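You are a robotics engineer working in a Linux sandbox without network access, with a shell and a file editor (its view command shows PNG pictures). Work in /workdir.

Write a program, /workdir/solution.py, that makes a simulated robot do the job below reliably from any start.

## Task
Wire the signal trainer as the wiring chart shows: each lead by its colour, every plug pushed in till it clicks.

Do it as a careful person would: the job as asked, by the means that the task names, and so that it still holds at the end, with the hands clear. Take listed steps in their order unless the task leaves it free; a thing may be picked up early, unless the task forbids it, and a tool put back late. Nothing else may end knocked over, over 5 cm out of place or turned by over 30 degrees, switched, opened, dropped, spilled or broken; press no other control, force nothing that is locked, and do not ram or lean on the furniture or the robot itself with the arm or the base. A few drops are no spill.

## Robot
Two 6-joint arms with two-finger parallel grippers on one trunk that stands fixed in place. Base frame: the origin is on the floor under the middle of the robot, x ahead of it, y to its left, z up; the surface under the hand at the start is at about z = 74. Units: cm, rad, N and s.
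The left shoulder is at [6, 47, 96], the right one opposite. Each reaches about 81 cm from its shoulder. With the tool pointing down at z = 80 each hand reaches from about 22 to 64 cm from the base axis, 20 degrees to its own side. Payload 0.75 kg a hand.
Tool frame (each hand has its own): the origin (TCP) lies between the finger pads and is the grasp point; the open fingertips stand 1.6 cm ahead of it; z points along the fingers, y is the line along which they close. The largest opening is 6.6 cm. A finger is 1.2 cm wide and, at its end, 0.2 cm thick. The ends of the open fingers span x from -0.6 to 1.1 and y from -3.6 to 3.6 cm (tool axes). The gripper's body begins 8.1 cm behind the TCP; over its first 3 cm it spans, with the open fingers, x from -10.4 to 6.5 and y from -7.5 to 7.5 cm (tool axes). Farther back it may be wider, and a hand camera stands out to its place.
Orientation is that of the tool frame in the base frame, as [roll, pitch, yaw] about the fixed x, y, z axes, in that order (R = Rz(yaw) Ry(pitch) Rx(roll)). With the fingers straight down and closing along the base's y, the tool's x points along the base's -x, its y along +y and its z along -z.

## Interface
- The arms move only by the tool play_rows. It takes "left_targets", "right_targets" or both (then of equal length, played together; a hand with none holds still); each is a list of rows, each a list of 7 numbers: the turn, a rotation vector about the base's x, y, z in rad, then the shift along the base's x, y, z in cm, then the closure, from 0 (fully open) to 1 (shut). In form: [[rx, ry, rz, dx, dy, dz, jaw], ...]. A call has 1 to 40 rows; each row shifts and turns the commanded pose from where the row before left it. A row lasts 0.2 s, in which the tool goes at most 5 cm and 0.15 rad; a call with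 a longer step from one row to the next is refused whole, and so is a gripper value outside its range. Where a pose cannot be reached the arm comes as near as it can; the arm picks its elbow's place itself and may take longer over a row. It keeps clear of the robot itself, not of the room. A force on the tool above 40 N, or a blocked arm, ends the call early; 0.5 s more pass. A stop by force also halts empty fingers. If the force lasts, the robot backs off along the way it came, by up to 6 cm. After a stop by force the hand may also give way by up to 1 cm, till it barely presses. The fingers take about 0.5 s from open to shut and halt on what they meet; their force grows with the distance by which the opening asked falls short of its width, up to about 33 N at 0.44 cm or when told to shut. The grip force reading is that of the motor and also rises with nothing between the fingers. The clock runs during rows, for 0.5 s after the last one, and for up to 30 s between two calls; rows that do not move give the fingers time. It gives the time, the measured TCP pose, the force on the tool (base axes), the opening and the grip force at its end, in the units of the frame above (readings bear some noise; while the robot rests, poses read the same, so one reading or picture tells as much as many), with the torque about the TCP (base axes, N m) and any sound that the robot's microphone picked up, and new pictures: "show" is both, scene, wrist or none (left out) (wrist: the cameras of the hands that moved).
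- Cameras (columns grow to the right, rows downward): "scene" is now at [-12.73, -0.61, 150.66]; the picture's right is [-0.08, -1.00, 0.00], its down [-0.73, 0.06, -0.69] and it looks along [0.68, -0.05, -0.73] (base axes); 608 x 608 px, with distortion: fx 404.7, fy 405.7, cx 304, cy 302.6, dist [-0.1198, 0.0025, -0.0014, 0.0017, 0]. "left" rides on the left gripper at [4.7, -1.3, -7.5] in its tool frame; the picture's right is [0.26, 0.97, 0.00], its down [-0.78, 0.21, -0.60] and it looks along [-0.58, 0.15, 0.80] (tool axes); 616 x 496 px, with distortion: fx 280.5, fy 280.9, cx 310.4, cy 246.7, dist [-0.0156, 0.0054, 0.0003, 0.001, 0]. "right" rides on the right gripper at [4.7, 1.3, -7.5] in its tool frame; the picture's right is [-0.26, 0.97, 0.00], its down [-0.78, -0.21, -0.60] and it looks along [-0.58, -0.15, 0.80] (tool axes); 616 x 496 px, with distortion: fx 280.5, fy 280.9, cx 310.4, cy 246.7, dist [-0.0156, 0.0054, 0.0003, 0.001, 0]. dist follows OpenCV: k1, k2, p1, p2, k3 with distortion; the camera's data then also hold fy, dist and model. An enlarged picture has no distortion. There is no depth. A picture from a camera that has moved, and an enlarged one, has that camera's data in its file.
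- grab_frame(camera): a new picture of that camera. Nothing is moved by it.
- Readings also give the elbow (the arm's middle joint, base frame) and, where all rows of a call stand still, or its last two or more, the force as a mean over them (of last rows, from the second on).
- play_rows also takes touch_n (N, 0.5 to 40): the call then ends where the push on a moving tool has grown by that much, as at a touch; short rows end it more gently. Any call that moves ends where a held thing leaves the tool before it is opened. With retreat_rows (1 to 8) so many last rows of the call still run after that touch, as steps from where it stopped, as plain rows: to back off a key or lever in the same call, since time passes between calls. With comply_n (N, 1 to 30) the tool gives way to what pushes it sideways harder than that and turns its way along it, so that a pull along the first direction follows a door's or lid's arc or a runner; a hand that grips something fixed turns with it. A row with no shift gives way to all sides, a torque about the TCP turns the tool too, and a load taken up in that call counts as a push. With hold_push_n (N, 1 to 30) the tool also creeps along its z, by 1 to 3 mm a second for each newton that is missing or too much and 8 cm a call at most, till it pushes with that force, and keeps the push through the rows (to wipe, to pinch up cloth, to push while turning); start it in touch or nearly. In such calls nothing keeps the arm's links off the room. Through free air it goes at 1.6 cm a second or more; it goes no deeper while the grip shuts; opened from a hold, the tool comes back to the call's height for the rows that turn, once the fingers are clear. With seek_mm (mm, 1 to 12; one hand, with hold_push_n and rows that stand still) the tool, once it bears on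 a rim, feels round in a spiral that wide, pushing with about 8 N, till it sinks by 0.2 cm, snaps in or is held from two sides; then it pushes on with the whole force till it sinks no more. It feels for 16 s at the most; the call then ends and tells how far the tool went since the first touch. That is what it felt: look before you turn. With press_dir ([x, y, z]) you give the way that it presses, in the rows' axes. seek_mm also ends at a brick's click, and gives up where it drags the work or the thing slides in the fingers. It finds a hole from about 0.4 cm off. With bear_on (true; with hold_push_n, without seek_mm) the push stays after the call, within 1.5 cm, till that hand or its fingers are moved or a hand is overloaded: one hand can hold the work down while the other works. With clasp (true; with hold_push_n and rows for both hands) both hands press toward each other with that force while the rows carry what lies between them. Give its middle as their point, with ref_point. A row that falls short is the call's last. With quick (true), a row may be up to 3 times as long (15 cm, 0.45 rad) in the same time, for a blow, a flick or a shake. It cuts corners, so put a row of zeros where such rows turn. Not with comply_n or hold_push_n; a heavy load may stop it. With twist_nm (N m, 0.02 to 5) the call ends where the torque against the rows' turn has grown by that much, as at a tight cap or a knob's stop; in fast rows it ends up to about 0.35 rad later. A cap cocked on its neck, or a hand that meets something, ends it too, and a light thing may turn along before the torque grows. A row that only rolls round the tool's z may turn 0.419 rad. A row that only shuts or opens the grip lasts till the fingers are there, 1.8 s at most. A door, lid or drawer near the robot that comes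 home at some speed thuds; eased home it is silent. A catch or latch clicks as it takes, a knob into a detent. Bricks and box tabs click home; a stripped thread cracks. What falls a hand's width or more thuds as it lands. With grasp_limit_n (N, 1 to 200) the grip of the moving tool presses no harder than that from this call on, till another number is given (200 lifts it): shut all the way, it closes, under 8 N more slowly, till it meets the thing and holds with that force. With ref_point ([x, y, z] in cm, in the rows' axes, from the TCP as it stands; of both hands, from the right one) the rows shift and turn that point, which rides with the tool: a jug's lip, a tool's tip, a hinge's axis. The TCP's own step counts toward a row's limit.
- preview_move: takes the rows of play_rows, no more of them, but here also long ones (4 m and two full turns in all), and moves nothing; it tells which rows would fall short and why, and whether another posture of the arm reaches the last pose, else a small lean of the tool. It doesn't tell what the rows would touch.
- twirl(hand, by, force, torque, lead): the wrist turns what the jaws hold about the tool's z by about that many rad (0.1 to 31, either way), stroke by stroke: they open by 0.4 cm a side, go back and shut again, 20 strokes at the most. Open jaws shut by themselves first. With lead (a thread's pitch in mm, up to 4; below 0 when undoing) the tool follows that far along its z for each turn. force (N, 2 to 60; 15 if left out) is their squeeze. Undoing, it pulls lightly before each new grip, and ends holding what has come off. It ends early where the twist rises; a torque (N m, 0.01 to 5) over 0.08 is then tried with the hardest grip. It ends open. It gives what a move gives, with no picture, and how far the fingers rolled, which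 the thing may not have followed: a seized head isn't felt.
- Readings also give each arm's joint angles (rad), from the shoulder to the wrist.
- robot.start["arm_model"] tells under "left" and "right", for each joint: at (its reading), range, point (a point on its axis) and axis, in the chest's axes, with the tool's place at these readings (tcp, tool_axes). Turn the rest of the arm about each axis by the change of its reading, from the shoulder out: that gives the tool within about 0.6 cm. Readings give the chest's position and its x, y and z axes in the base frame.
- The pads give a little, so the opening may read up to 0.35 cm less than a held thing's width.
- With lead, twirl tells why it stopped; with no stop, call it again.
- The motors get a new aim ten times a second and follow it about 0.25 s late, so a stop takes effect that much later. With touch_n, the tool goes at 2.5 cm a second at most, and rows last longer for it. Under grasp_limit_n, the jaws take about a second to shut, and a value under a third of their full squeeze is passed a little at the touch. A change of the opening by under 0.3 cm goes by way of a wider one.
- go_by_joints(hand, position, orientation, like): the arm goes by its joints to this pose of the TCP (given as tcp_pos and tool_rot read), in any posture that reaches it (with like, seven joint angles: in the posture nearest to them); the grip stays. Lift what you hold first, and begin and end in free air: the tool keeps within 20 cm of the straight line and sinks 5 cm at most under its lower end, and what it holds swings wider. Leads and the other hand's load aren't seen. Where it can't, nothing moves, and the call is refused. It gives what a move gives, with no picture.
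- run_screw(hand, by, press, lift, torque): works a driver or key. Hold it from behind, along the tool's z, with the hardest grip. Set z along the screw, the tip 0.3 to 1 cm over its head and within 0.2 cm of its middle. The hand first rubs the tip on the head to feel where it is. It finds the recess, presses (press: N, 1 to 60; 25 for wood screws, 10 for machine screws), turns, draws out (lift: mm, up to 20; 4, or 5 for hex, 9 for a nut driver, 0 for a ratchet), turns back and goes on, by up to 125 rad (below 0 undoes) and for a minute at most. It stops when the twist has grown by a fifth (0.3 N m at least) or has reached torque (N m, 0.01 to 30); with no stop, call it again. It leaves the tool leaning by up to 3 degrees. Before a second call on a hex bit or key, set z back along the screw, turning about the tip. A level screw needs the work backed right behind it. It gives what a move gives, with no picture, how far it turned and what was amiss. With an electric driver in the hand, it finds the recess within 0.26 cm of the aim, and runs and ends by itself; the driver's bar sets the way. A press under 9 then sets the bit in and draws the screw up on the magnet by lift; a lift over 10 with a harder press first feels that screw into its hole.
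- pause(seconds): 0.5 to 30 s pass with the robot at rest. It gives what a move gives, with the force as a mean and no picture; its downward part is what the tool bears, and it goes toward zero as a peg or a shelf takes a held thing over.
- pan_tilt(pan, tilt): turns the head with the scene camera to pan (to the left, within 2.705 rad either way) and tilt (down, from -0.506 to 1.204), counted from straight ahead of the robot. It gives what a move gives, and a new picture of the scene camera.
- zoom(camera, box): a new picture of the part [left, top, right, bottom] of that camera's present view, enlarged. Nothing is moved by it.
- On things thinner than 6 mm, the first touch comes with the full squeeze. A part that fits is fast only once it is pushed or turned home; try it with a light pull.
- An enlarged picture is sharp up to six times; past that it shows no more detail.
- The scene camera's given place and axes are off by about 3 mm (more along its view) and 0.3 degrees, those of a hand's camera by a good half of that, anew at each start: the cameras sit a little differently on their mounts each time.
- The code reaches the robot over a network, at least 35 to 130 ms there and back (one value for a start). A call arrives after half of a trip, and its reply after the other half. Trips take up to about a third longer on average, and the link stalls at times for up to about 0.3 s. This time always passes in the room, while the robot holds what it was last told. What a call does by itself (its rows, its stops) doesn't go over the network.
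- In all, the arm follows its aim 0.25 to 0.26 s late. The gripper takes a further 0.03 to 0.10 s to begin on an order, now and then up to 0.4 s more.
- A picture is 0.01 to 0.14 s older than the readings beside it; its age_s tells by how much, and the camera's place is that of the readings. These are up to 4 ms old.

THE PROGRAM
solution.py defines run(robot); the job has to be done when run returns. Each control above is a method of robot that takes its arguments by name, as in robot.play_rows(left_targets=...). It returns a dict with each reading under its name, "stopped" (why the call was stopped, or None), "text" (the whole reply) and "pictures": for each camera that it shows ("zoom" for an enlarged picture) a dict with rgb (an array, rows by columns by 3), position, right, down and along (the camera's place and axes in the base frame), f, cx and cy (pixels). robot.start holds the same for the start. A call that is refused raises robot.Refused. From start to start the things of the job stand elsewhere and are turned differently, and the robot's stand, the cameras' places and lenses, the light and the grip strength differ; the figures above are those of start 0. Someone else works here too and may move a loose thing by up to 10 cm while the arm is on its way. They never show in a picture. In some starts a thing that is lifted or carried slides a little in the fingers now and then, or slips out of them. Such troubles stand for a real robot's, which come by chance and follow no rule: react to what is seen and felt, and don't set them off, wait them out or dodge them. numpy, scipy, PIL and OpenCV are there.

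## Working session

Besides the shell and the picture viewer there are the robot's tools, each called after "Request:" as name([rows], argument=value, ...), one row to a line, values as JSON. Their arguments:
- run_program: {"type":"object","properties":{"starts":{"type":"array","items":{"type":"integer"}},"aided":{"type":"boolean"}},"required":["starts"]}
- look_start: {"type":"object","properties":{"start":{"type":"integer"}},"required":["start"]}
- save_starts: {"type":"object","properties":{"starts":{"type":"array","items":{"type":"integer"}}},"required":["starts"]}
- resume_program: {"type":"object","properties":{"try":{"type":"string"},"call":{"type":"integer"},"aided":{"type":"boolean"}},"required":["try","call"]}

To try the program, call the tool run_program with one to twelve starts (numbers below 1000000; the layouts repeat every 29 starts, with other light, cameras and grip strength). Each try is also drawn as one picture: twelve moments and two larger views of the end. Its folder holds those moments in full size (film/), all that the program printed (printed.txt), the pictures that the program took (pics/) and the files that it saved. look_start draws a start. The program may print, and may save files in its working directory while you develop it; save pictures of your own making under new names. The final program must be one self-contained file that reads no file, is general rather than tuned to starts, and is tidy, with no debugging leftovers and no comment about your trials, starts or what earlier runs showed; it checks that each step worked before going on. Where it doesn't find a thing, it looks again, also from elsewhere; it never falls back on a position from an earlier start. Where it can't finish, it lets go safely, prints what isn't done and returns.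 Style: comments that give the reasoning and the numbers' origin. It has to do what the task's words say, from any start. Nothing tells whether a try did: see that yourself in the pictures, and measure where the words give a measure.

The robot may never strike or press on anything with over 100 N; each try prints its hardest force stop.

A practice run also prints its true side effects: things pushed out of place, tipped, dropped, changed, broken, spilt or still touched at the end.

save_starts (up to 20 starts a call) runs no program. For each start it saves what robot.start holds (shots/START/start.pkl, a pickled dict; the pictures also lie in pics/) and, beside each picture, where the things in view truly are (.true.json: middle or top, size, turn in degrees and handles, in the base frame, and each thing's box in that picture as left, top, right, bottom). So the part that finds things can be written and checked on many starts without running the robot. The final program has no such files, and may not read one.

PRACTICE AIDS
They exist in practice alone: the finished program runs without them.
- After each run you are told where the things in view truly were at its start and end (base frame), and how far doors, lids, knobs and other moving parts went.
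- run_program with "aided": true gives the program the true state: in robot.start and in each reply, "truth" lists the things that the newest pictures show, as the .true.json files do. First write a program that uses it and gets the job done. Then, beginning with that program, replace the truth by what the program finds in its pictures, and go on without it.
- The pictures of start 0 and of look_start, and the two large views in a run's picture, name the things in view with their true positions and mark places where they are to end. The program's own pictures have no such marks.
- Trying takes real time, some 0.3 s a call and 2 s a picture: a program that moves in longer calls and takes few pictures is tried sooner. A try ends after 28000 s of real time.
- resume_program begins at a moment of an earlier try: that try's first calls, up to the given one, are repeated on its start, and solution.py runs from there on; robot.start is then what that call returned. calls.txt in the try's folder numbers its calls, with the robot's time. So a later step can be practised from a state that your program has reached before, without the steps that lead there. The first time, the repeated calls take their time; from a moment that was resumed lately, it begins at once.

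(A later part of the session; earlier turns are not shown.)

```bash
cd /workdir; ls; wc -l src/*; cat src/h_job.py
```

```text
bl.py
build.py
col.py
dev.py
ed.py
exp_base.py
fr.py
fr2.py
fr3.py
g1.py
kin.py
lib.py
mont.py
pics
runs
sc.py
shots
solution.py
src
src_012
src_015
start0
t1.py
t10.py
t11.py
t12.py
t13.py
t14.py
t15.py
t16.py
t17.py
t18.py
t19.py
t2.py
t20.py
t21.py
t22.py
t23.py
t24.py
t25.py
t26.py
t27.py
t28.py
t29.py
t3.py
t30.py
t31.py
t32.py
t4.py
t5.py
t6.py
t7.py
t8.py
t9.py
undef.py
v.py
x1.py
  174 src/a_geom.py
  116 src/b_shape.py
  137 src/c_bench.py
  186 src/d_trainer.py
   80 src/e_near.py
  179 src/f_arm.py
  287 src/g_plan.py
  435 src/h_job.py
 1594 total


# ---------------------------------------------------------------- the job

HEAD_POSES = ((0.0, 0.85), (0.0, 0.7), (0.2, 0.8), (-0.2, 0.8))      # pan and tilt
MOST_STEPS = 4
# The hand's camera looks down on the pin, so it tells the tip's height only to 1.5 mm, against
# 0.3 mm sideways.  The tip is therefore set down this much too high, and feels its way down.
FEEL_FROM = (0.22, 0.4, 0.3)


def trace(*items):
    print(*(np.round(item, 2) if isinstance(item, (np.ndarray, float)) else item for item in items))


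def angles(pose):
    return np.degrees(Rotation.from_matrix(pose.R).as_euler("xyz")).round(1)


class Insertion:
    """The last millimetres, with the pin's tip in touch.  They go by the arm's readings alone."""

    def __init__(self, arm, socket):
        self.arm, self.socket, self.origin = arm, socket, arm.pose
        self.start = self.tip
        self.asked = np.r_[self.start, 0]      # the tip's place and the push that the command stands for

    @property
    def tip(self):
        return self.socket.into((self.arm.pose @ self.arm.held).out([PIN_TIP, 0, 0]))

    def ask(self, place, push):
        """Lead the command to where the tip, if held at this place, pushes so hard; 1.3 N a row."""
        poses, goal = [], np.r_[place, push]
        for *at, force in np.linspace(self.asked, goal, int(abs(push - self.asked[3]) / 1.3) + 2):
            pose = self.origin.shifted(self.socket.R @ (at - self.start))
            poses.append(self.arm.leading(pose, force * self.socket.R[:, 0], self.socket.out(at)))
        self.asked = goal
        self.arm.play(rows_through(poses))
        trace("  ask", goal, self.tip, self.arm.force, self.arm.link.heard)

    def feel(self, aim):
        """Draw the tip down the socket under a light push; whether it dropped into the hole."""
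        self.ask([-0.05, 0, aim], 0.5)
        for height in aim - np.arange(0, 0.65, 0.08):
            self.ask([-0.05, 0, height], 4)
            if self.tip[0] > 0.17:
                return True
        # The tip may hang in the hole's mouth, held by the very pull that drew it down.
        self.ask([0.35, *self.tip[1:]], 3)
        return self.tip[0] > 0.22

    def push_home(self):
        """The pin slides freely for 9 mm; then its catch takes 8 to 12 N.  A pin that lags is jammed."""
        across = self.tip[1:]
        for depth, push in ((0.6, 3), (0.9, 3), (1.2, 8), (1.25, 12), (1.3, 15), (1.3, 18)):
            self.ask([depth, *across], push)
            if "snap" in self.arm.link.heard or not depth - 0.35 < self.tip[0] < PIN_DEPTH + 0.6:
                break

    def run(self, aim):
        """Whether the plug snapped in."""
        self.arm.link.heard = ""
        if self.feel(aim):
            self.push_home()
        # Left loaded, the hand would spring forward when it opens.
        self.ask([self.tip[0], *self.asked[1:3]], 0)
        heard = self.arm.link.heard
        return "snap" in heard and "pop" not in heard and self.tip[0] > PIN_DEPTH - 0.35


class Job:
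    def __init__(self, robot):
        self.link = Link(robot)
        self.arms = [Arm(self.link, side) for side in ("left", "right")]
        self.face = self.wiring = self.room = self.view = None
        self.filled = {}         # socket -> colour of the plug in it
        self.past = []           # the steps that put no plug in

    # ---- looking with the head

    def park_pose(self, arm):
        """Beside its own shoulder a hand hides nothing of the leads; it keeps its wrist's roll."""
        pose = Pose([30, 42 * arm.outward, 100], np.diag([-1, 1, -1]))
        twist = np.clip(arm.posture(arm.pose).roll, -2.4, 2.4) - arm.posture(pose).roll
        return pose.nudged([0, 0, 0, 0, 0, twist])

    def park(self):
        for arm in self.arms:
            for opening in (0.5, 4.0, 2.0, None):
                try:
                    if self.room is None:
                        arm.move(self.park_pose(arm), speed=4.0)
                    elif np.linalg.norm(arm.pose.p - self.park_pose(arm).p) > 4:
                        self.travel(arm, self.park_pose(arm), HOVER)
                    break
                except Setback as setback:
                    if opening is None:
                        raise
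                    # A strand round the fingers goes slack when they close, one between them when they open.
                    print(f"While drawing back, {setback}.")
                    with contextlib.suppress(Setback):
                        arm.move(arm.pose.shifted(UP * np.clip(BENCH + 5 - arm.pose.p[2], -3, 0)), opening=opening, speed=1.0)
                        arm.move(arm.pose.shifted(-7 * arm.pose.R[:, 2]), speed=1.0)

    def aim_head(self, pan, tilt):
        self.view = Picture(self.link.call("pan_tilt", pan=pan, tilt=tilt)["pictures"]["scene"])

    def bench_pictures(self):
        """Two enlarged pictures, which hold the bench as far as the arms reach."""
        halves = ([[x, side * y, BENCH] for x in (21, 60) for y in (-2, 52)] for side in (-1, 1))
        return [self.link.zoom("scene", self.view.box_round(np.array(half), 0)) for half in halves]

    def study(self, pictures):
        """Find the sockets and read the chart; whether that worked."""
        row = find_row(pictures)
        if row is None:
            return False
        frame, reach = row[0], row[1] + 8
        thirds = ([[0, reach * (middle + y), z] for y in (-0.35, 0.35) for z in (-3, 3)] for middle in (-2 / 3, 0, 2 / 3))
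        face = Face(frame, reach, [self.link.zoom("scene", self.view.box_round(frame.out(third), 0)) for third in thirds])
        bars = chart_bars(self.view, frame)
        if len(bars) < 2:
            return False
        ends = np.vstack(list(bars.values()))
        middle, half = (ends.min(0) + ends.max(0)) / 2, 1.35 * np.ptp(ends[:, 0])
        self.wiring = read_chart(self.link.zoom("scene", self.view.box(middle - half, middle + half, 0)), face)
        self.face, self.room = face, Room(face, self.filled)
        return self.wiring is not None

    def map_bench(self, pictures, low=(16, -58), high=(60, 58), hidden=None):
        bench = BenchMap(pictures, low, high, hidden)
        # The trainer, and the plugs that are in it, are not part of the bench.
        local = self.face.frame.into(bench.points)
        beside = (local[..., 1] > self.face.places.max() + 3.2) | (local[..., 1] < self.face.places.min() - 3.2)
        bench.known &= local[..., 0] < np.where(beside, 6, -0.4)
        for index in self.filled:
            seated = plug_before(self.face.socket(index), 0, -PIN_DEPTH)
            bench.known &= cv2.dilate(bench.cover(seated, (BODY, CONE)), bench.disc(1.0)) == 0
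        return bench

    def loose_plugs(self, bench, colour, least):
        """(score, pose) of this lead's plugs on a map, leaving out the one that is in its socket."""
        seated = [self.face.socket(index).p for index in self.filled if self.filled[index] == colour]
        return [(score, plug) for score, plug in bench.plugs(colour)
                if score > least and all(np.linalg.norm(plug.p - place) > 6 for place in seated)]

    def search(self, colour, found):
        """Look with the hands for a plug that the head does not see well; found is what the head saw."""
        for arm in self.arms:
            for x, y in ((42, 28), (42, 8), (28, 8), (28, 28)):
                if max(map(first, found), default=0) < 0.55:
                    # Near the robot the camera stands on the far side, and looks back under the base plate.
                    spot = level_pose(x, y * arm.outward, LYING, 0.7 * arm.outward)
                    self.travel(arm, raised(spot, Hold(x < 35, 0, 0, 0), 15), HOVER, opening=WIDEST)
                    picture = self.link.look(arm.side)
                    bench = self.map_bench([picture], spot.p[:2] - 16, spot.p[:2] + 16, arm.hides(picture))
                    found = found + self.loose_plugs(bench, colour, 0.35)
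            self.park()
        return [plug for _, plug in sorted(found, key=first)[-1:]]

    # ---- moving

    def travel(self, arm, goal, height, opening=None):
        """Go to a pose by the first way that is clear: straight, or at least so high over the bench."""
        start = arm.pose

        def lifted(pose, level):
            return pose.shifted(UP * max(level - pose.p[2], 0))

        def drawn_in(pose, level):
            home = np.array([34, 22 * arm.outward, level])
            return Pose(home + (lifted(pose, level).p - home) * 0.6, pose.R)

        ways = []
        for level in BENCH + height + np.array([0, 3, 7]):
            ways += [[lifted(start, level), lifted(goal, level), goal],
                     [lifted(start, level), drawn_in(start, level), drawn_in(goal, level), lifted(goal, level), goal]]
        risks = []
        for way in ways:
            way[:] = [b for a, b in zip([start, *way], way) if np.abs(a.step_to(b)).max() > 0.01]
            poses = [pose for a, b in zip([start, *way], way) for pose in arm.way(a, b, 2.0)] or [goal]
            # The ends were planned with their own margins; between them the readings may be 2 cm off.
            ends = [min(np.linalg.norm(pose.p - start.p), np.linalg.norm(pose.p - goal.p)) for pose in poses]
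            risks.append(max(max(min(0.4 * end - 1, 2) - self.room.clearance(pose, opening or arm.opening, arm.held),
                                 5 * (arm.strain(pose) - 1.25)) for pose, end in zip(poses, ends)))
            if risks[-1] <= 0:
                break
        trace("  travel", arm.side, goal.p, np.array(risks))
        arm.move(*(ways[int(np.argmin(risks))] or [goal]), opening=opening, speed=3.5 if arm.held is None else 2.0)

    # ---- picking up and laying down

    def lying_plug(self, arm, colour, expected):
        """The plug near where it is expected, as the hand's camera sees it from above."""
        picture = self.link.look(arm.side)
        hidden = arm.hides(picture)
        bench = BenchMap([picture], expected.p[:2] - 10, expected.p[:2] + 10, hidden)
        for score, pose in bench.plugs(colour):
            step = expected.step_to(pose)
            if score > 0.35 and np.linalg.norm(step[:2]) < 4.5 and abs(step[5]) < 0.6:
                pose, share = fit_rolled_plug(picture, colour, pose, [1, 1, 1.5, 0.05, 0.1, 0.2], hidden)
                trace("  hover fit", score, pose.p, angles(pose), share)
                if share > 0.4:
                    return pose
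        raise Setback(f"the {colour} plug is not where the head saw it")

    def refit(self, arm, colour, plug, spread, fit=fit_plug):
        picture = arm.view(plug.out([[x, y, 0] for x in (-3.6, 3.8) for y in (-1.3, 1.3)]), 150)
        fitted, share = fit(picture, colour, plug, spread, arm.hides(picture))
        trace("  refit", plug.step_to(fitted) * [1, 1, 1, 57, 57, 57], angles(fitted), share)
        if share < 0.28:
            raise Setback(f"the {colour} plug does not show where it should")
        return fitted

    def pick(self, step):
        """Take a plug from the bench; by how much the readings put the bench too high."""
        arm, colour, hold, exact = step.arm, step.colour, step.hold, isinstance(step, Direct)
        self.travel(arm, raised(step.plug, hold, HOVER), HOVER, opening=4.5)
        plug = self.lying_plug(arm, colour, step.plug)
        arm.move(raised(plug, hold, 3.5), opening=opening_for(hold), speed=2.0)
        plug = self.refit(arm, colour, plug, [0.4, 0.4, 0.7, 0.04, 0.2, 0.1], fit_rolled_plug)
        arm.move(raised(plug, hold, 2.0), speed=1.0)
        # The camera's own mount leaves the plug's height up to 0.9 cm in doubt, so the bench is felt.
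        arm.lower(raised(plug, hold, height) for height in np.arange(1.1, -0.6, -0.4))
        if exact:
            plug = self.refit(arm, colour, plug, [0.2, 0.2, 0.3, 0.04, 0.1, 0.05])
        miss = plug.upright().R.T @ (raised(plug, hold, 0).p - arm.pose.p)
        trace("  grasp miss", miss)
        held = arm.pose.inverse() @ plug
        arm.grip(0.0)
        trace("  gripped", arm.opening)
        # The body reads 1.2 cm across its flats and 1.7 across its edges.
        if not (1.08 if exact else 0.15) < arm.opening < 1.8:
            raise Setback(f"the fingers closed to {arm.opening} cm on the {colour} plug")
        # The pads centre the plug and turn it along themselves; on its flats they also square it up.
        pin = unit(held.R[:, 0] * [1, 0, 1])
        arm.held = Pose(held.p * [1, 0, 1], turn(np.cross(held.R[:, 0], pin)) @ held.R)
        if arm.opening < 1.3:
            arm.held = arm.held.unrolled([0, -1 if hold.over else 1, 0])
        arm.move(arm.pose.shifted(raised(plug, hold, 3.0).p - raised(plug, hold, 0).p), speed=2.0)
        return plug.p[2] - miss[2] - LYING

    def let_go(self, arm):
        """Open just enough to free the plug, and draw the fingers back along themselves."""
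        arm.held = None
        arm.grip(max(CONE_OPENING, arm.opening + 1.1) if arm.asked == 0 else arm.asked)
        arm.move(arm.pose.shifted(-4.5 * arm.pose.R[:, 2]), speed=1.5)

    def lay_down(self, arm, place, hold):
        self.travel(arm, raised(place, hold, 3.0), 7.0)
        arm.lower(raised(place, hold, height) for height in np.arange(1.3, -0.8, -0.4))
        self.let_go(arm)

    def relay(self, step):
        self.lay_down(step.arm, step.place.shifted(UP * self.pick(step)), step.hold_there)

    def recover(self, step, planner):
        """After a setback: lay what the hand holds on the bench, and draw the fingers back."""
        arm = step.arm
        for attempt in range(3):
            try:
                if arm.held is None or arm.opening < 0.15 or attempt == 2:
                    return self.let_go(arm)
                plug = arm.pose @ arm.held
                if isinstance(step, Relay) or np.linalg.norm((plug.p - step.plug.p)[:2]) < 8 and plug.p[2] < BENCH + 3:
                    return self.lay_down(arm, step.plug, step.hold)
                if self.face.frame.into(plug.out([PIN_TIP, 0, 0]))[0] > -2 and plug.p[2] < TRAINER_TOP:
                    arm.move(arm.pose.shifted(-3 * self.face.frame.R[:, 0]), speed=1.0)
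                return self.lay_down(arm, *planner.refuge(step, plug, self.seated().get(step.colour)))
            except Setback as setback:
                print(f"While letting go, {setback}.")
                trace(f"SETBACK in recover {setback}")

    # ---- plugging in

    @staticmethod
    def covered(arm, picture):
        """What the fingers and the plug in them hide."""
        plug = arm.pose @ arm.held
        mask = paint(picture.rgb.shape[:2], [polygon(picture, plug, part) for part in (BODY, PIN)])
        return arm.hides(picture) | cv2.dilate(mask, round_kernel(0.2 * picture.scale(plug.p)))

    def socket_in_view(self, arm, index):
        """A socket's pose as the hand's camera sees it, or None.  It is known by the labels round it."""
        face, expected = self.face, self.face.socket(index)
        picture = arm.view(expected.out([[x, y, z] for x in (-2, 2) for y in (-5, 5) for z in (-1, 3)]), 280)
        hidden = self.covered(arm, picture)
        for disc in find_discs(picture, expected, 4.5, hidden):
            fits = [face.align(picture, hidden, disc, guess, self.filled)
                    for guess in range(len(face.places)) if abs(guess - index) <= 1]
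            (second, _), (match, frame) = sorted(fits, key=first)[-2:]
            trace("  labels", match, second)
            if match > max(0.45, second + 0.1):
                return frame @ face.frame.inverse() @ expected
        return None

    def find_again(self, arm, socket):
        """After a longer move the socket may show 1.5 cm off, which is a third of the way to the next."""
        picture = arm.view(socket.out(DISC * 3), 150)
        for found in find_discs(picture, socket, 2.2, self.covered(arm, picture)):
            trace("  found", socket.step_to(found) * [1, 1, 1, 57, 57, 57], "tip", self.tip(arm, found))
            return found
        raise Setback("the socket does not show where it should")

    def refit_socket(self, arm, socket):
        picture = arm.view(socket.out(DISC * 1.5), 105)
        fitted, share = fit_disc(picture, socket, [0.2, 0.2, 0.2, 0.005, 0.02, 0.02], self.covered(arm, picture))
        trace("  disc", socket.step_to(fitted)[:3], share, "tip", self.tip(arm, fitted), angles(fitted.inverse() @ arm.pose @ arm.held))
        return fitted if share > 0.4 else self.find_again(arm, socket)

    @staticmethod
    def tip(arm, socket):
        """The pin's tip in the socket's frame: its depth, and how far it is left of the axis and over it."""
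        return socket.into((arm.pose @ arm.held).out([PIN_TIP, 0, 0]))

    def plug_in(self, step):
        arm, expected = step.arm, self.face.socket(step.socket)

        def tool(plug):
            return plug @ arm.held.unrolled([0, -1, 0]).inverse()

        self.pick(step)
        if step.track:
            arm.move(*step.track, speed=2.0)
        for lookout in LOOKOUTS:
            self.travel(arm, tool(plug_looking(expected, step.lean, arm, lookout)), HOVER)
            socket = self.socket_in_view(arm, step.socket)
            if socket is not None:
                break
        else:
            raise Setback("the hand's camera does not find the socket")
        trace("  socket", expected.step_to(socket) * [1, 1, 1, 57, 57, 57])
        for aim in FEEL_FROM:
            arm.move(*(tool(plug_before(socket, step.lean, *at)) for at in ((3.2, 2.0), (2.2, 1.4))), speed=1.5)
            self.measure_plug(arm, step.colour)
            if self.room.clearance(tool(plug_before(expected, step.lean, -PIN_DEPTH)), arm.opening) < -0.6:
                raise Setback(f"the {step.colour} plug sits badly in the fingers")
            socket = self.find_again(arm, socket)
            # Going only forward and down keeps every joint on one side of its play.
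            for gap, rise in ((1.4, 0.5), (0.8, 0.2), (0.4, 0.05)):
                arm.move(tool(plug_before(socket, step.lean, gap, aim + rise)), speed=0.25)
                socket = self.refit_socket(arm, socket)
            arm.move(tool(plug_before(socket, step.lean, 0.15, aim)), speed=0.15)
            if Insertion(arm, socket).run(aim):
                self.filled[step.socket] = step.colour
                return self.let_go(arm)
            trace("  missed", self.tip(arm, self.refit_socket(arm, socket)))
            arm.move(arm.pose.shifted(-socket.R[:, 0] * (self.tip(arm, socket)[0] + 2)), speed=1.0)
        raise Setback(f"the {step.colour} plug does not go in")

    def measure_plug(self, arm, colour):
        """See where the plug sits in the fingers; it may have shifted on its way or against a rim."""
        roll = 0.03 if arm.opening < 1.3 else 0.25
        arm.held = arm.pose.inverse() @ self.refit(arm, colour, arm.pose @ arm.held, [0.4, 0.15, 0.3, roll, 0.12, 0.03])

    # ---- the whole job

    def open_sockets(self):
        sockets = {colour: [index for index in pair if index not in self.filled] for colour, pair in self.wiring.items()}
        return {colour: indices for colour, indices in sockets.items() if indices}

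    def seated(self):
        return {colour: self.face.socket(index).p for index, colour in self.filled.items()}

    def check_seated(self, pictures):
        """Strike off the plugs that no longer stand in their sockets."""
        for index, colour in list(self.filled.items()):
            x, y = np.meshgrid(np.arange(-3.5, 1, 0.25), np.linspace(-0.35, 0.35, 5))
            points = self.face.socket(index).out(np.stack([x, y, np.full_like(x, BODY_SIDE)], -1))
            picture = max(pictures, key=lambda picture: picture.sample(points)[1].sum())
            like = likeness(picture.sample(points)[0], colour, bench_colour(picture.rgb))
            trace("  seated", index, colour, "".join(str(int(v * 9.9)) for v in like.mean(0)))
            if like[:, 6:13].mean() < 0.3:
                print(f"The {colour} plug has come out of its socket.")
                del self.filled[index]

    def next_step(self, planner):
        """Plan from what the head sees.  The hands look too where a begun lead, or all that are left, lack a plug."""
        sockets, seated = self.open_sockets(), self.seated()
        found = {colour: self.loose_plugs(planner.bench, colour, 0.35)[:len(sockets[colour])] for colour in sockets}
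        trace("PLUGS", *[f"{colour}:" + ",".join(f"{score:.2f}({pose.p[0]:.0f} {pose.p[1]:.0f} {angles(pose)[2]:.0f})" for score, pose in hits) for colour, hits in found.items()])
        plugs = {colour: [plug for score, plug in hits if score > 0.5] for colour, hits in found.items()}
        for colour in sockets:
            if colour in seated and not plugs[colour]:
                plugs[colour] = self.search(colour, found[colour])
        step = planner.next_step(plugs, sockets, seated, self.past)
        if step is None:
            plugs = {colour: self.search(colour, found[colour][len(plugs[colour]):]) for colour in sockets}
            step = planner.next_step(plugs, sockets, seated, self.past)
        if step is None:
            raise Setback("no plug is in reach")
        return step

    def wire(self):
        self.park()
        for pan, tilt in HEAD_POSES:
            self.aim_head(pan, tilt)
            if self.study(self.bench_pictures()):
                break
        else:
            raise Setback("the sockets or the chart cannot be read")
        trace(self.wiring, self.face.frame.p)
        for steps_left in range(MOST_STEPS, -1, -1):
            pictures = self.bench_pictures()
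            self.check_seated(pictures)
            if not self.open_sockets() or not steps_left:
                return
            self.room = Room(self.face, self.filled)
            planner = Planner(self.arms, self.face, self.room, self.map_bench(pictures))
            step = self.next_step(planner)
            try:
                (self.plug_in if isinstance(step, Direct) else self.relay)(step)
            except Setback as setback:
                print(f"Setback: {setback}.")
                trace(f"SETBACK {setback}")
                self.recover(step, planner)
            if not isinstance(step, Direct) or step.socket not in self.filled:
                self.past.append(step)
            self.room = Room(self.face, self.filled)
            self.park()


def run(robot):
    job = Job(robot)
    try:
        job.wire()
    except Setback as setback:
        print(f"Giving up: {setback}.")
    if job.wiring is None:
        print("Not done: no lead is wired.")
    elif job.open_sockets():
        print(f"Not done: these leads still have a plug out: {', '.join(job.open_sockets())}.")
    else:
        print("All leads are wired.")
```

View /tmp/a.png

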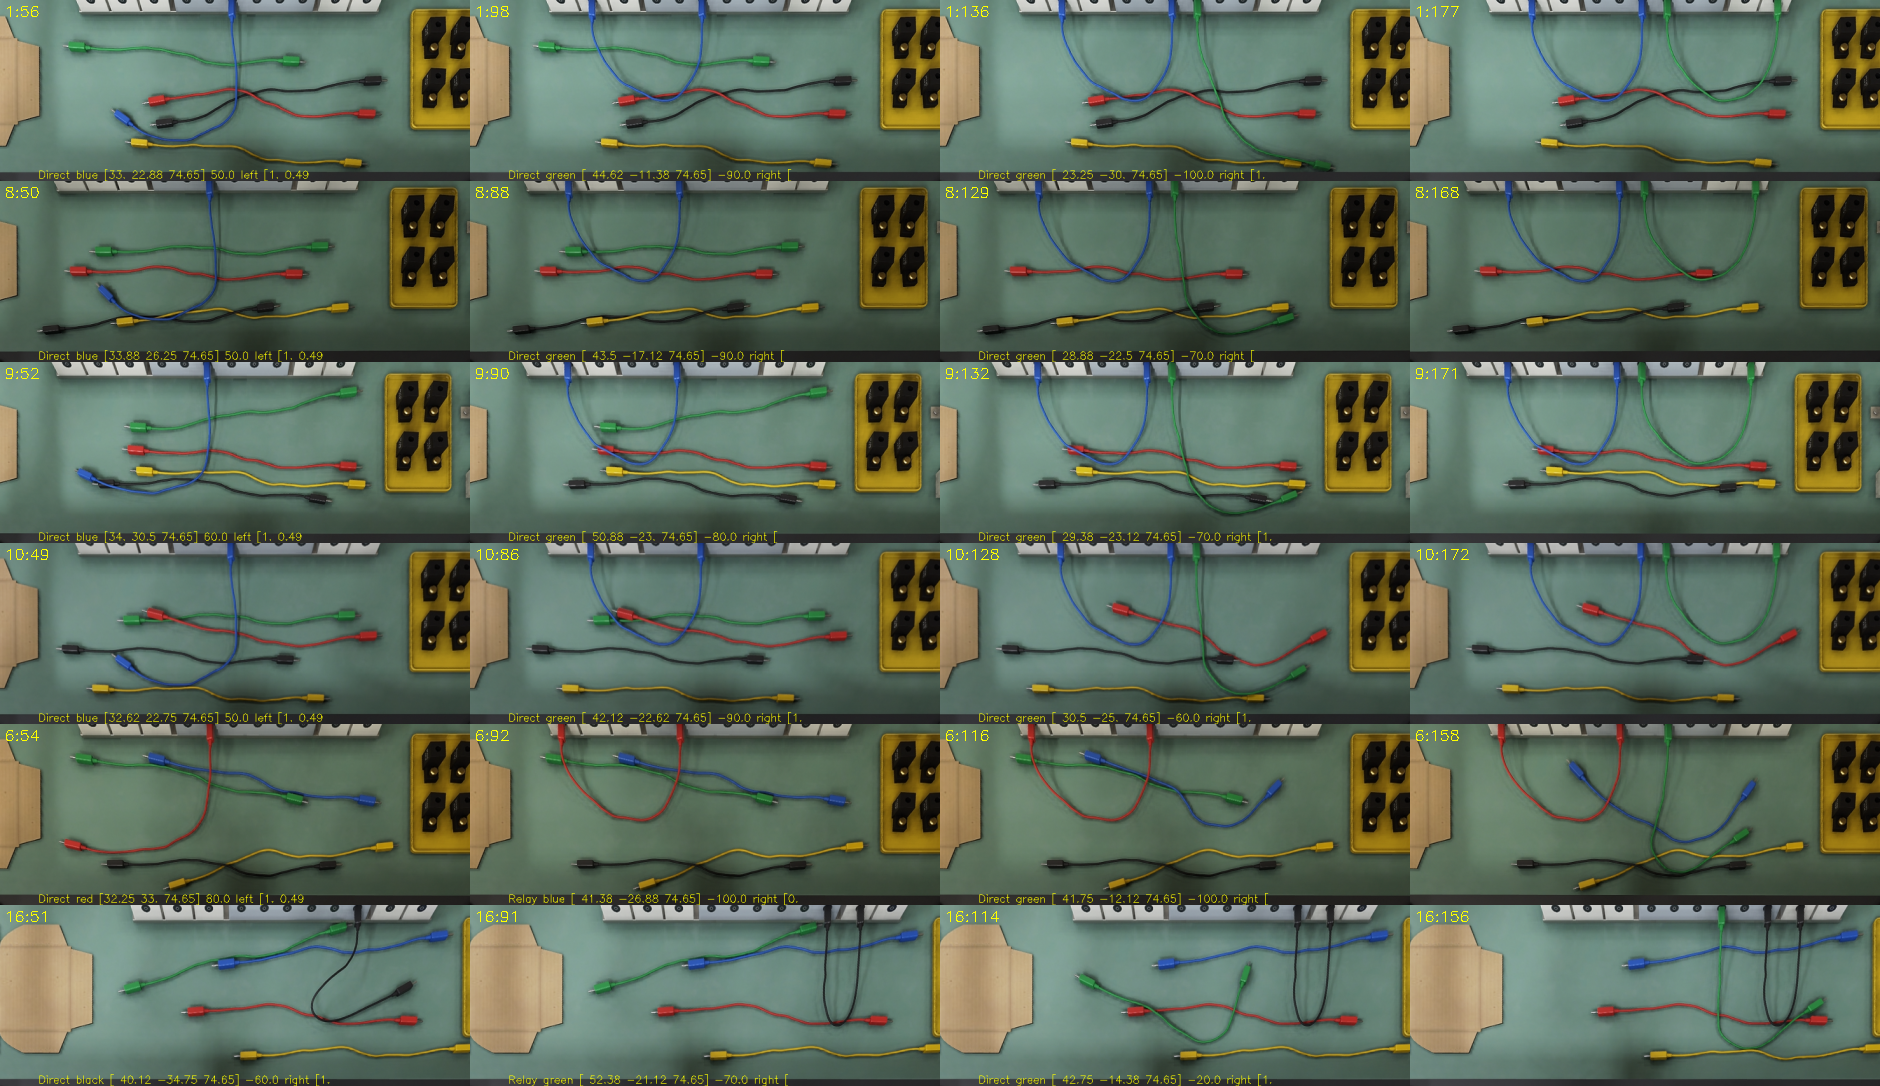

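```bash
cd /workdir; cat src/g_plan.py
```

```text
# ---------------------------------------------------------------- how to hold a plug, and where

GRIP_OPENING = 2.4       # leaves 5 mm on each side of a plug's body
CONE_OPENING = 1.6       # and the same beside its cone
# A plug goes in with the hand's camera over its pin.  The fingers then have to slant by this much
# for the camera to stay in front of the trainer; more would put the hand's bracket on the bench.
PLUG_IN_PITCH = np.radians(28)
# Places of the pin's tip (before the socket, outward from it, over it) from which the hand's camera
# sees the socket and its label beside the pin.  The camera is rolled, and sees farther inward.
LOOKOUTS = ((2.7, 1.5, 6.0), (1.2, 2.6, 6.0), (4.2, 2.0, 6.0))
HOVER = 9.0
HANGING = BENCH + LEAD_SPAN + PIN_TIP      # height of a held plug when the pin of the other just touches
LAID_LENGTH = 40.0       # the hand's way over the bench while it lets a lead down; a little taut
ROBOT_FRONT, ROBOT_TOP = 18.3, 83.5      # the robot's own base plate, measured from a hand's camera

# over: the camera is on the pin's side.  pitch: the fingers slant toward the pin.  lean: the hand
# rolls about the plug, to its left.  at: where along the plug the pads meet it.
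Hold = namedtuple("Hold", "over pitch lean at")


def opening_for(hold):
    return CONE_OPENING if hold.at < -2.5 else GRIP_OPENING


@functools.cache
def tool_on_plug(hold):
    """The tool's pose in the frame of a lying plug, with a fingertip just on the bench."""
    rolled = turn([-hold.lean, 0, 0])
    axes = rolled @ turn([0, -hold.pitch, 0]) @ np.diag([1, -1, -1] if hold.over else [-1, 1, -1])
    lowest = (np.vstack(fingers(opening_for(hold))) @ axes.T)[:, 2].min()
    pads = axes @ [0.27, 0, 1.0]
    return Pose(rolled @ [hold.at - pads[0], 0, (-BODY_SIDE - lowest) / np.cos(hold.lean)], axes)


def raised(plug, hold, height):
    """The tool's pose so high over its grasp of a plug, the plug staying between the fingers."""
    return plug.upright() @ tool_on_plug(hold).shifted(turn([-hold.lean, 0, 0]) @ UP * height)


def plug_before(socket, lean, gap, rise=0.0):
    """A plug's pose with its pin so far in front of a socket; a gap below 0 is inside it."""
    return socket @ Pose([-PIN_TIP - gap, 0, rise], turn([-lean, 0, 0]))


def plug_looking(socket, lean, arm, lookout):
    gap, aside, rise = lookout
    return plug_before(socket, lean, gap) @ Pose([0, aside * arm.outward, rise], np.eye(3))


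def between(*corners):
    """Points about 1 cm apart along the lines from corner to corner."""
    corners = np.array(corners, float)
    return np.vstack([np.linspace(a, b, int(np.linalg.norm(b - a)) + 2) for a, b in zip(corners, corners[1:])])


# The hand behind its fingers, from the job sheet: finger rails, camera, bracket and motor.
HAND = np.vstack([between([x, -y, z], [x, y, z], [-x2, y, z], [-x2, -y, z], [x, -y, z]) for x, x2, y, z in (
    (2.5, 2.5, 7.5, -8.1), (2.5, 2.5, 7.5, -11), (6.5, 10.4, 2.6, -8.1), (6.5, 10.4, 2.6, -13), (3, 3, 3, -20))])


class Room:
    """What a hand has to keep clear of, as boxes in the trainer's frame."""

    def __init__(self, face, filled):
        self.frame, floor = face.frame, BENCH - SOCKET_HEIGHT
        left, right = face.places.max() + 3.2, face.places.min() - 3.2
        boxes = [([0, right, floor], [8, left, TRAINER_TOP - SOCKET_HEIGHT]),
                 ([2, right, floor], [8, left, TRAINER_TOP + 2.3 - SOCKET_HEIGHT]),     # button, sensors, lamp
                 ([6, -200, floor], [60, 200, 60])]                                     # the charts behind it
        boxes += [([CONE_END - BODY_HALF - 1, face.places[k] - 0.8, -0.8], [0, face.places[k] + 0.8, 0.8]) for k in filled]
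        self.low, self.high = map(np.array, zip(*boxes))

    def clearance(self, tool, opening, held=None):
        """The least gap between hand and room, after allowing for a slant that is 3 degrees off."""
        blades = [between(*((x, side * (opening / 2 + thick), z) for x, z, thick in (*FINGER[0], FINGER[0][0])))
                  for side in (-1, 1)]
        load = [] if held is None else [held.out(between([CONE_END, 0, -BODY_SIDE], [PIN_TIP, 0, -BODY_SIDE]))]
        own = np.vstack([HAND, *blades, *load])
        points = tool.out(own)
        local = self.frame.into(points)[:, None]
        gaps = np.maximum(self.low - local, local - self.high).max(-1).min(-1)
        gaps = np.minimum(gaps, np.maximum(points[:, 0] - ROBOT_FRONT, points[:, 2] - ROBOT_TOP))
        gaps[:len(HAND)] = np.minimum(gaps[:len(HAND)], points[:len(HAND), 2] - BENCH)
        return np.min(gaps - 0.05 * np.linalg.norm(own, axis=1))


Direct = namedtuple("Direct", "cost colour plug arm hold socket lean track")
Relay = namedtuple("Relay", "cost colour plug arm hold place hold_there")
PLUG_IN_HOLD = Hold(True, PLUG_IN_PITCH, 0, 0)


class Planner:
    """Chooses the next plug, with hand and hold, from what one look at the bench shows.

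    A lead that lies under another and is carried back over it hooks into it, and both go taut.  So
    each lead is first drawn out by one plug till it hangs free, is laid down on top of the others on
    the way to its socket, and is finished before the next one is begun.

    A plug goes straight into its socket where one hand can do that.  Otherwise it is first laid
    down again, pointing at the trainer, where the hand for that socket can take it."""

    def __init__(self, arms, face, room, bench):
        self.arms, self.face, self.room, self.bench = arms, face, room, bench
        self.socket_ways, self.free_room, self.laying = map(functools.cache, (self.socket_ways, self.free_room, self.laying))

    def socket_ways(self, index):
        """(cost, arm, lean) of each arm's easiest way to push a plug into a socket, the best first."""
        socket, held, best = self.face.socket(index), tool_on_plug(PLUG_IN_HOLD), []
        for arm in self.arms:
            ways = []
            for lean in np.radians(np.arange(-35, 36, 5)):
                tools = [plug @ held for plug in (plug_looking(socket, lean, arm, LOOKOUTS[0]),
                                                  plug_before(socket, lean, 3), plug_before(socket, lean, -PIN_DEPTH))]
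                strain = max(arm.strain(tool) for tool in tools)
                if strain < 1.1 and self.room.clearance(tools[-1], GRIP_OPENING) > 0:
                    ways.append((strain ** 2 + 4 * lean ** 2, arm, lean))
            best += sorted(ways, key=first)[:1]
        return sorted(best, key=first)

    def clutter(self, colour, plug, at):
        """How much of the fingers' way to this place on a plug is taken by other things."""
        own = cv2.dilate(self.bench.cover(plug, (BODY, CONE, STUB, PIN)), self.bench.disc(0.9))
        foreign = np.max([like for other, like in self.bench.like.items() if other not in (colour, "black")], axis=0)
        taken = np.maximum(foreign, (1 - self.bench.bare) * (1 - own) * self.bench.known)
        x, y = np.meshgrid(np.arange(at - 1.2, at + 1.05, 0.125), np.arange(-1.7, 1.75, 0.125))
        points = plug.out(np.stack([x, y, np.where(abs(y) < BODY_SIDE, 0.5, -0.3)], -1))
        return float(np.mean(self.bench.at(taken, points)))

    def overhang(self, tool):
        """How much of the hand hangs low over other work, such as the tray, which is 7 cm high at most."""
        points = tool.out(HAND)
        under = self.bench.at(self.bench.bulky, points * [1, 1, 0] + UP * LYING)
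        return float(np.sum(under * (points[:, 2] < BENCH + 8))) / 10

    def holds(self, arm, colour, plug, overs, pitches, places):
        """(cost, hold) for each way in which this arm can pick up a plug, the cheapest first."""
        clutter = {at: self.clutter(colour, plug, at) for at in places}
        found = []
        for hold in map(Hold._make, itertools.product(overs, pitches, np.radians([0, -10, 10, -20, 20, -27, 27]), places)):
            tool = raised(plug, hold, 0)
            strain = max(arm.strain(tool), arm.strain(raised(plug, hold, HOVER)))
            if strain < 1:
                gap = min(self.room.clearance(raised(plug, hold, height), opening_for(hold)) for height in (0, 3))
                if gap > -0.25:
                    found.append((strain ** 2 + 8 * hold.lean ** 2 + 0.3 * abs(hold.at) + 25 * clutter[hold.at]
                                  + 7 * max(0.55 - gap, 0) + 3 * self.overhang(tool), hold))
        return sorted(found, key=first)

    @staticmethod
    def turns_short(arm, start, goal):
        """Whether the hand gets there by the short way round, which does not wind up the lead."""
        return abs(arm.posture(goal).roll - arm.posture(start).roll) < np.pi

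    def free_room(self, colour):
        """A map of the distance to anything but this lead."""
        bench = self.bench
        own = cv2.dilate(np.uint8(bench.like[colour] > 0.3), bench.disc(0.9))
        taken = np.uint8((bench.bare < 0.5) & (own == 0) | ~bench.known)
        return cv2.distanceTransform(1 - taken, cv2.DIST_L2, 5) * bench.CELL

    @staticmethod
    def aloft(arm, place):
        """The easiest pose in which a hand holds a plug high up: about as it goes in, but tipped up."""
        tools = [(level_pose(*place, swing * arm.outward).nudged([0, 0, 0, 0, -tip, 0]) @ tool_on_plug(PLUG_IN_HOLD), tip + swing)
                 for tip in (0, 0.25, 0.5, 0.75) for swing in (0, 0.3, 0.6)]
        return min(tools, key=lambda option: arm.strain(option[0]) + 0.3 * option[1])[0]

    def laying(self, colour, arm, index, other):
        """(cost, poses) of the best way to let a hanging lead down, toward the socket of its held plug.

        The hand sinks as fast as it goes, first along a clear lane and then toward the socket.  That
        leaves the loose plug in the lane, on the side of its own socket."""
        socket, side = self.face.socket(index), np.sign(self.face.places[other] - self.face.places[index])
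        ways = []
        for back, bend in itertools.product(np.arange(13, 29.5, 1.5), (-12, -6, 0, 6, 12)):
            rest = np.hypot(back - 10, bend)
            far = side * (bend + LAID_LENGTH - rest)
            loose = socket @ level_pose(-back, far - 3 * side, LYING - SOCKET_HEIGHT, side * np.pi / 2)
            free = self.bench.at(self.free_room(colour), loose.out(between([-4, 0, 0], [4, 0, 0])))
            tool = raised(loose, PLUG_IN_HOLD, 0)
            onward = min([cost + hand.strain(tool) ** 2 for cost, hand, _ in self.socket_ways(other)] + [4])
            cost = (onward + 0.25 * np.mean(np.maximum(4 - free, 0) ** 2) + 3 * self.overhang(tool) + 0.003 * bend ** 2
                    + 3 * max(2 - self.room.clearance(tool, GRIP_OPENING), 0) + 0.5 * max(BENCH_EDGE + 8 - loose.p[0], 0)
                    + 9 * self.bench.at(self.bench.bulky, loose.out(between([-9, 0, 0], [6, 0, 0]))).max())
            # The lead hangs 4 cm behind the held plug.
            ways.append((cost, socket.out([[4 - back, far, HANGING - SOCKET_HEIGHT], [4 - back, side * bend, 6 + rest]])))
        tracks = [(cost, [self.aloft(arm, place) for place in places]) for cost, places in sorted(ways, key=first)[:12]]
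        return min(((cost + 3 * max(map(arm.strain, track)) ** 4, track) for cost, track in tracks), key=first)

    def drawing(self, arm, plug, hold):
        """Poses that draw a lead out along itself, till its other plug hangs over the highest strand."""
        ahead = unit(plug.R[:, 0] * [1, 1, 0])
        start = min((raised(plug, hold, 12).shifted(out * ahead) for out in (6, 3, 0)), key=lambda tool: max(arm.strain(tool), 0.7))
        x, y, _ = plug.p + 4 * ahead
        return [start, self.aloft(arm, [np.clip(x, 34, 44), arm.outward * np.clip(arm.outward * y, 12, 36), HANGING + 6])]

    def direct(self, colour, plug, index, other):
        """The ways to take a plug from where it lies into a socket; other is the lead's other open one."""
        for cost, arm, lean in self.socket_ways(index):
            goal = plug_before(self.face.socket(index), lean, 0) @ tool_on_plug(PLUG_IN_HOLD)
            for more, hold in self.holds(arm, colour, plug, [True], [PLUG_IN_PITCH], (0, -0.6))[:4]:
                if abs(hold.lean) < 0.36 and more < 3 and self.turns_short(arm, raised(plug, hold, 0), goal):
                    laying, track = (0, []) if other is None else self.laying(colour, arm, index, other)
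                    yield Direct(cost + more + laying, colour, plug, arm, hold, index, lean, track and self.drawing(arm, plug, hold) + track)

    def resting_places(self, colour, index, anchor):
        """(cost, pose) of clear places from which a plug can go straight into this socket."""
        socket, places = self.face.socket(index), []
        for (cost, arm, _), back, aside, heading in itertools.product(
                self.socket_ways(index), np.arange(11, 28, 2.0), np.arange(-30, 31, 2.5), (0.1, 0.6)):
            plug = socket @ level_pose(-back, aside, LYING - SOCKET_HEIGHT, heading * arm.outward)
            free = self.bench.at(self.free_room(colour), plug.out([[-1.5, 0, 0], [0, 0, 0], [1.5, 0, 0]])).min()
            if free < 0.5 or anchor is not None and np.linalg.norm(plug.p - anchor) > 0.72 * LEAD_SPAN:
                continue
            if anchor is not None:      # on the wrong side of its seated plug the lead would curl
                cost += 0.3 * max(6 - np.sign(socket.p[1] - anchor[1]) * (plug.p[1] - anchor[1]), 0)
            # The lead is springy and may swing a plug round a little when it is let go.
            strain = max(arm.strain(raised(plug.nudged([0, 0, 0, 0, 0, swing]), PLUG_IN_HOLD, 0)) for swing in (-0.35, 0.35))
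            if strain < 1 and self.room.clearance(raised(plug, PLUG_IN_HOLD, 0), GRIP_OPENING) > 1.2:
                places.append((cost + strain ** 2 + 0.03 * np.hypot(back, aside) + 0.5 * max(3.5 - free, 0) ** 2, plug))
        return sorted(places, key=first)

    def refuge(self, step, plug, anchor):
        """(place, hold) for laying down a plug that did not go in; at worst, where it came from."""
        places = [(cost + 0.1 * np.linalg.norm(place.p - plug.p), place, PLUG_IN_HOLD)
                  for cost, place in self.resting_places(step.colour, step.socket, anchor)
                  if step.arm.strain(raised(place, PLUG_IN_HOLD, 0)) < 1]
        return min(places + [(20, step.plug, step.hold)], key=first)[1:]

    def relay(self, colour, plug, places):
        """The easiest way of each arm and each side of its hand to lay a plug on one of these places."""
        for arm, over in itertools.product(self.arms, (False, True)):
            holds = self.holds(arm, colour, plug, [over], np.radians([0, -15, 15, 28]), (0, -0.9, 0.9, -2.7, -3.5))
            options = []
            for cost, hold in holds[:6]:
                start, found = raised(plug, hold, 0), len(options)
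                for (more, place), lean in itertools.product(places, np.radians([0, -18, 18])):
                    there = hold._replace(lean=lean)
                    tool = raised(place, there, 0)
                    strain = max(arm.strain(tool), arm.strain(raised(place, there, 4)))
                    if strain < 1 and self.turns_short(arm, start, tool) and self.room.clearance(tool, GRIP_OPENING) > 1:
                        options.append(Relay(cost + more + strain ** 2 + 5 * lean ** 2 + abs(hold.pitch) + 3 * self.overhang(tool)
                                             + 0.03 * np.linalg.norm(place.p - plug.p), colour, plug, arm, hold, place, there))
                    if len(options) > found + 30:
                        break
            yield from sorted(options, key=first)[:1]

    def next_step(self, plugs, sockets, seated, past):
        """The best step, or None.  For each colour: its loose plugs, its open sockets, its seated plug.

        past holds the steps that put no plug in; they are not repeated lightly."""
        def urgency(colour):
            """A lead with one end in is finished first.  Then the rearmost comes, before loops cover
            it; close under the sockets it would be out of reach once other plugs stand over it."""
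            gaps = [-self.face.frame.into(plug.p)[0] for plug in plugs[colour]]
            return 20 if colour in seated else 3 * ramp(min(gaps), 9, 5) - 0.5 * np.mean(gaps)

        def repeats(colour, plug):
            return [old for old in past if old.colour == colour and np.linalg.norm(old.plug.p - plug.p) < 5]

        def total(step):
            cost = step.cost - urgency(step.colour)
            if isinstance(step, Relay):      # the plug still has to be put in, and its lead perhaps laid
                cost += 2.5 if step.colour in seated else 5 + 0.15 * np.linalg.norm(step.place.p - step.plug.p)
            same = [old for old in repeats(step.colour, step.plug) if type(old) is type(step)]
            return cost + 1.5 * len(same) ** 2 + 2 * sum(old.arm is step.arm and old.hold == step.hold for old in same)

        steps = []
        for colour in sorted((colour for colour in plugs if plugs[colour]), key=urgency, reverse=True):
            # Planning is slow, so what would not win even in its best case is left out.
            if -urgency(colour) > min(map(total, steps), default=np.inf):
                break
            pair = sorted(sockets[colour])
            for plug, index in itertools.product(plugs[colour], pair):
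                steps += self.direct(colour, plug, index, next((other for other in pair if other != index), None))
            for plug in plugs[colour]:
                if (3.3 if colour in seated else 6.5) - urgency(colour) < min(map(total, steps), default=np.inf):
                    index = min(pair, key=lambda index: np.linalg.norm(self.face.socket(index).p - plug.p))
                    steps += self.relay(colour, plug, self.resting_places(colour, index, seated.get(colour)))
        for step in sorted(steps, key=total)[:1]:
            trace("PLAN", type(step).__name__, step.colour, step.plug.p, angles(step.plug)[2], step.arm.side, np.array(step.hold), "cost", step.cost, total(step),
                  *((step.socket, step.lean) if isinstance(step, Direct) else (step.place.p, angles(step.place)[2], step.hold_there.lean)))
            if isinstance(step, Direct) and step.track:
                trace("  track", *[tool.p.round(0) for tool in step.track], np.array([step.arm.strain(tool) for tool in step.track]))
        return min(steps, key=total, default=None)
```

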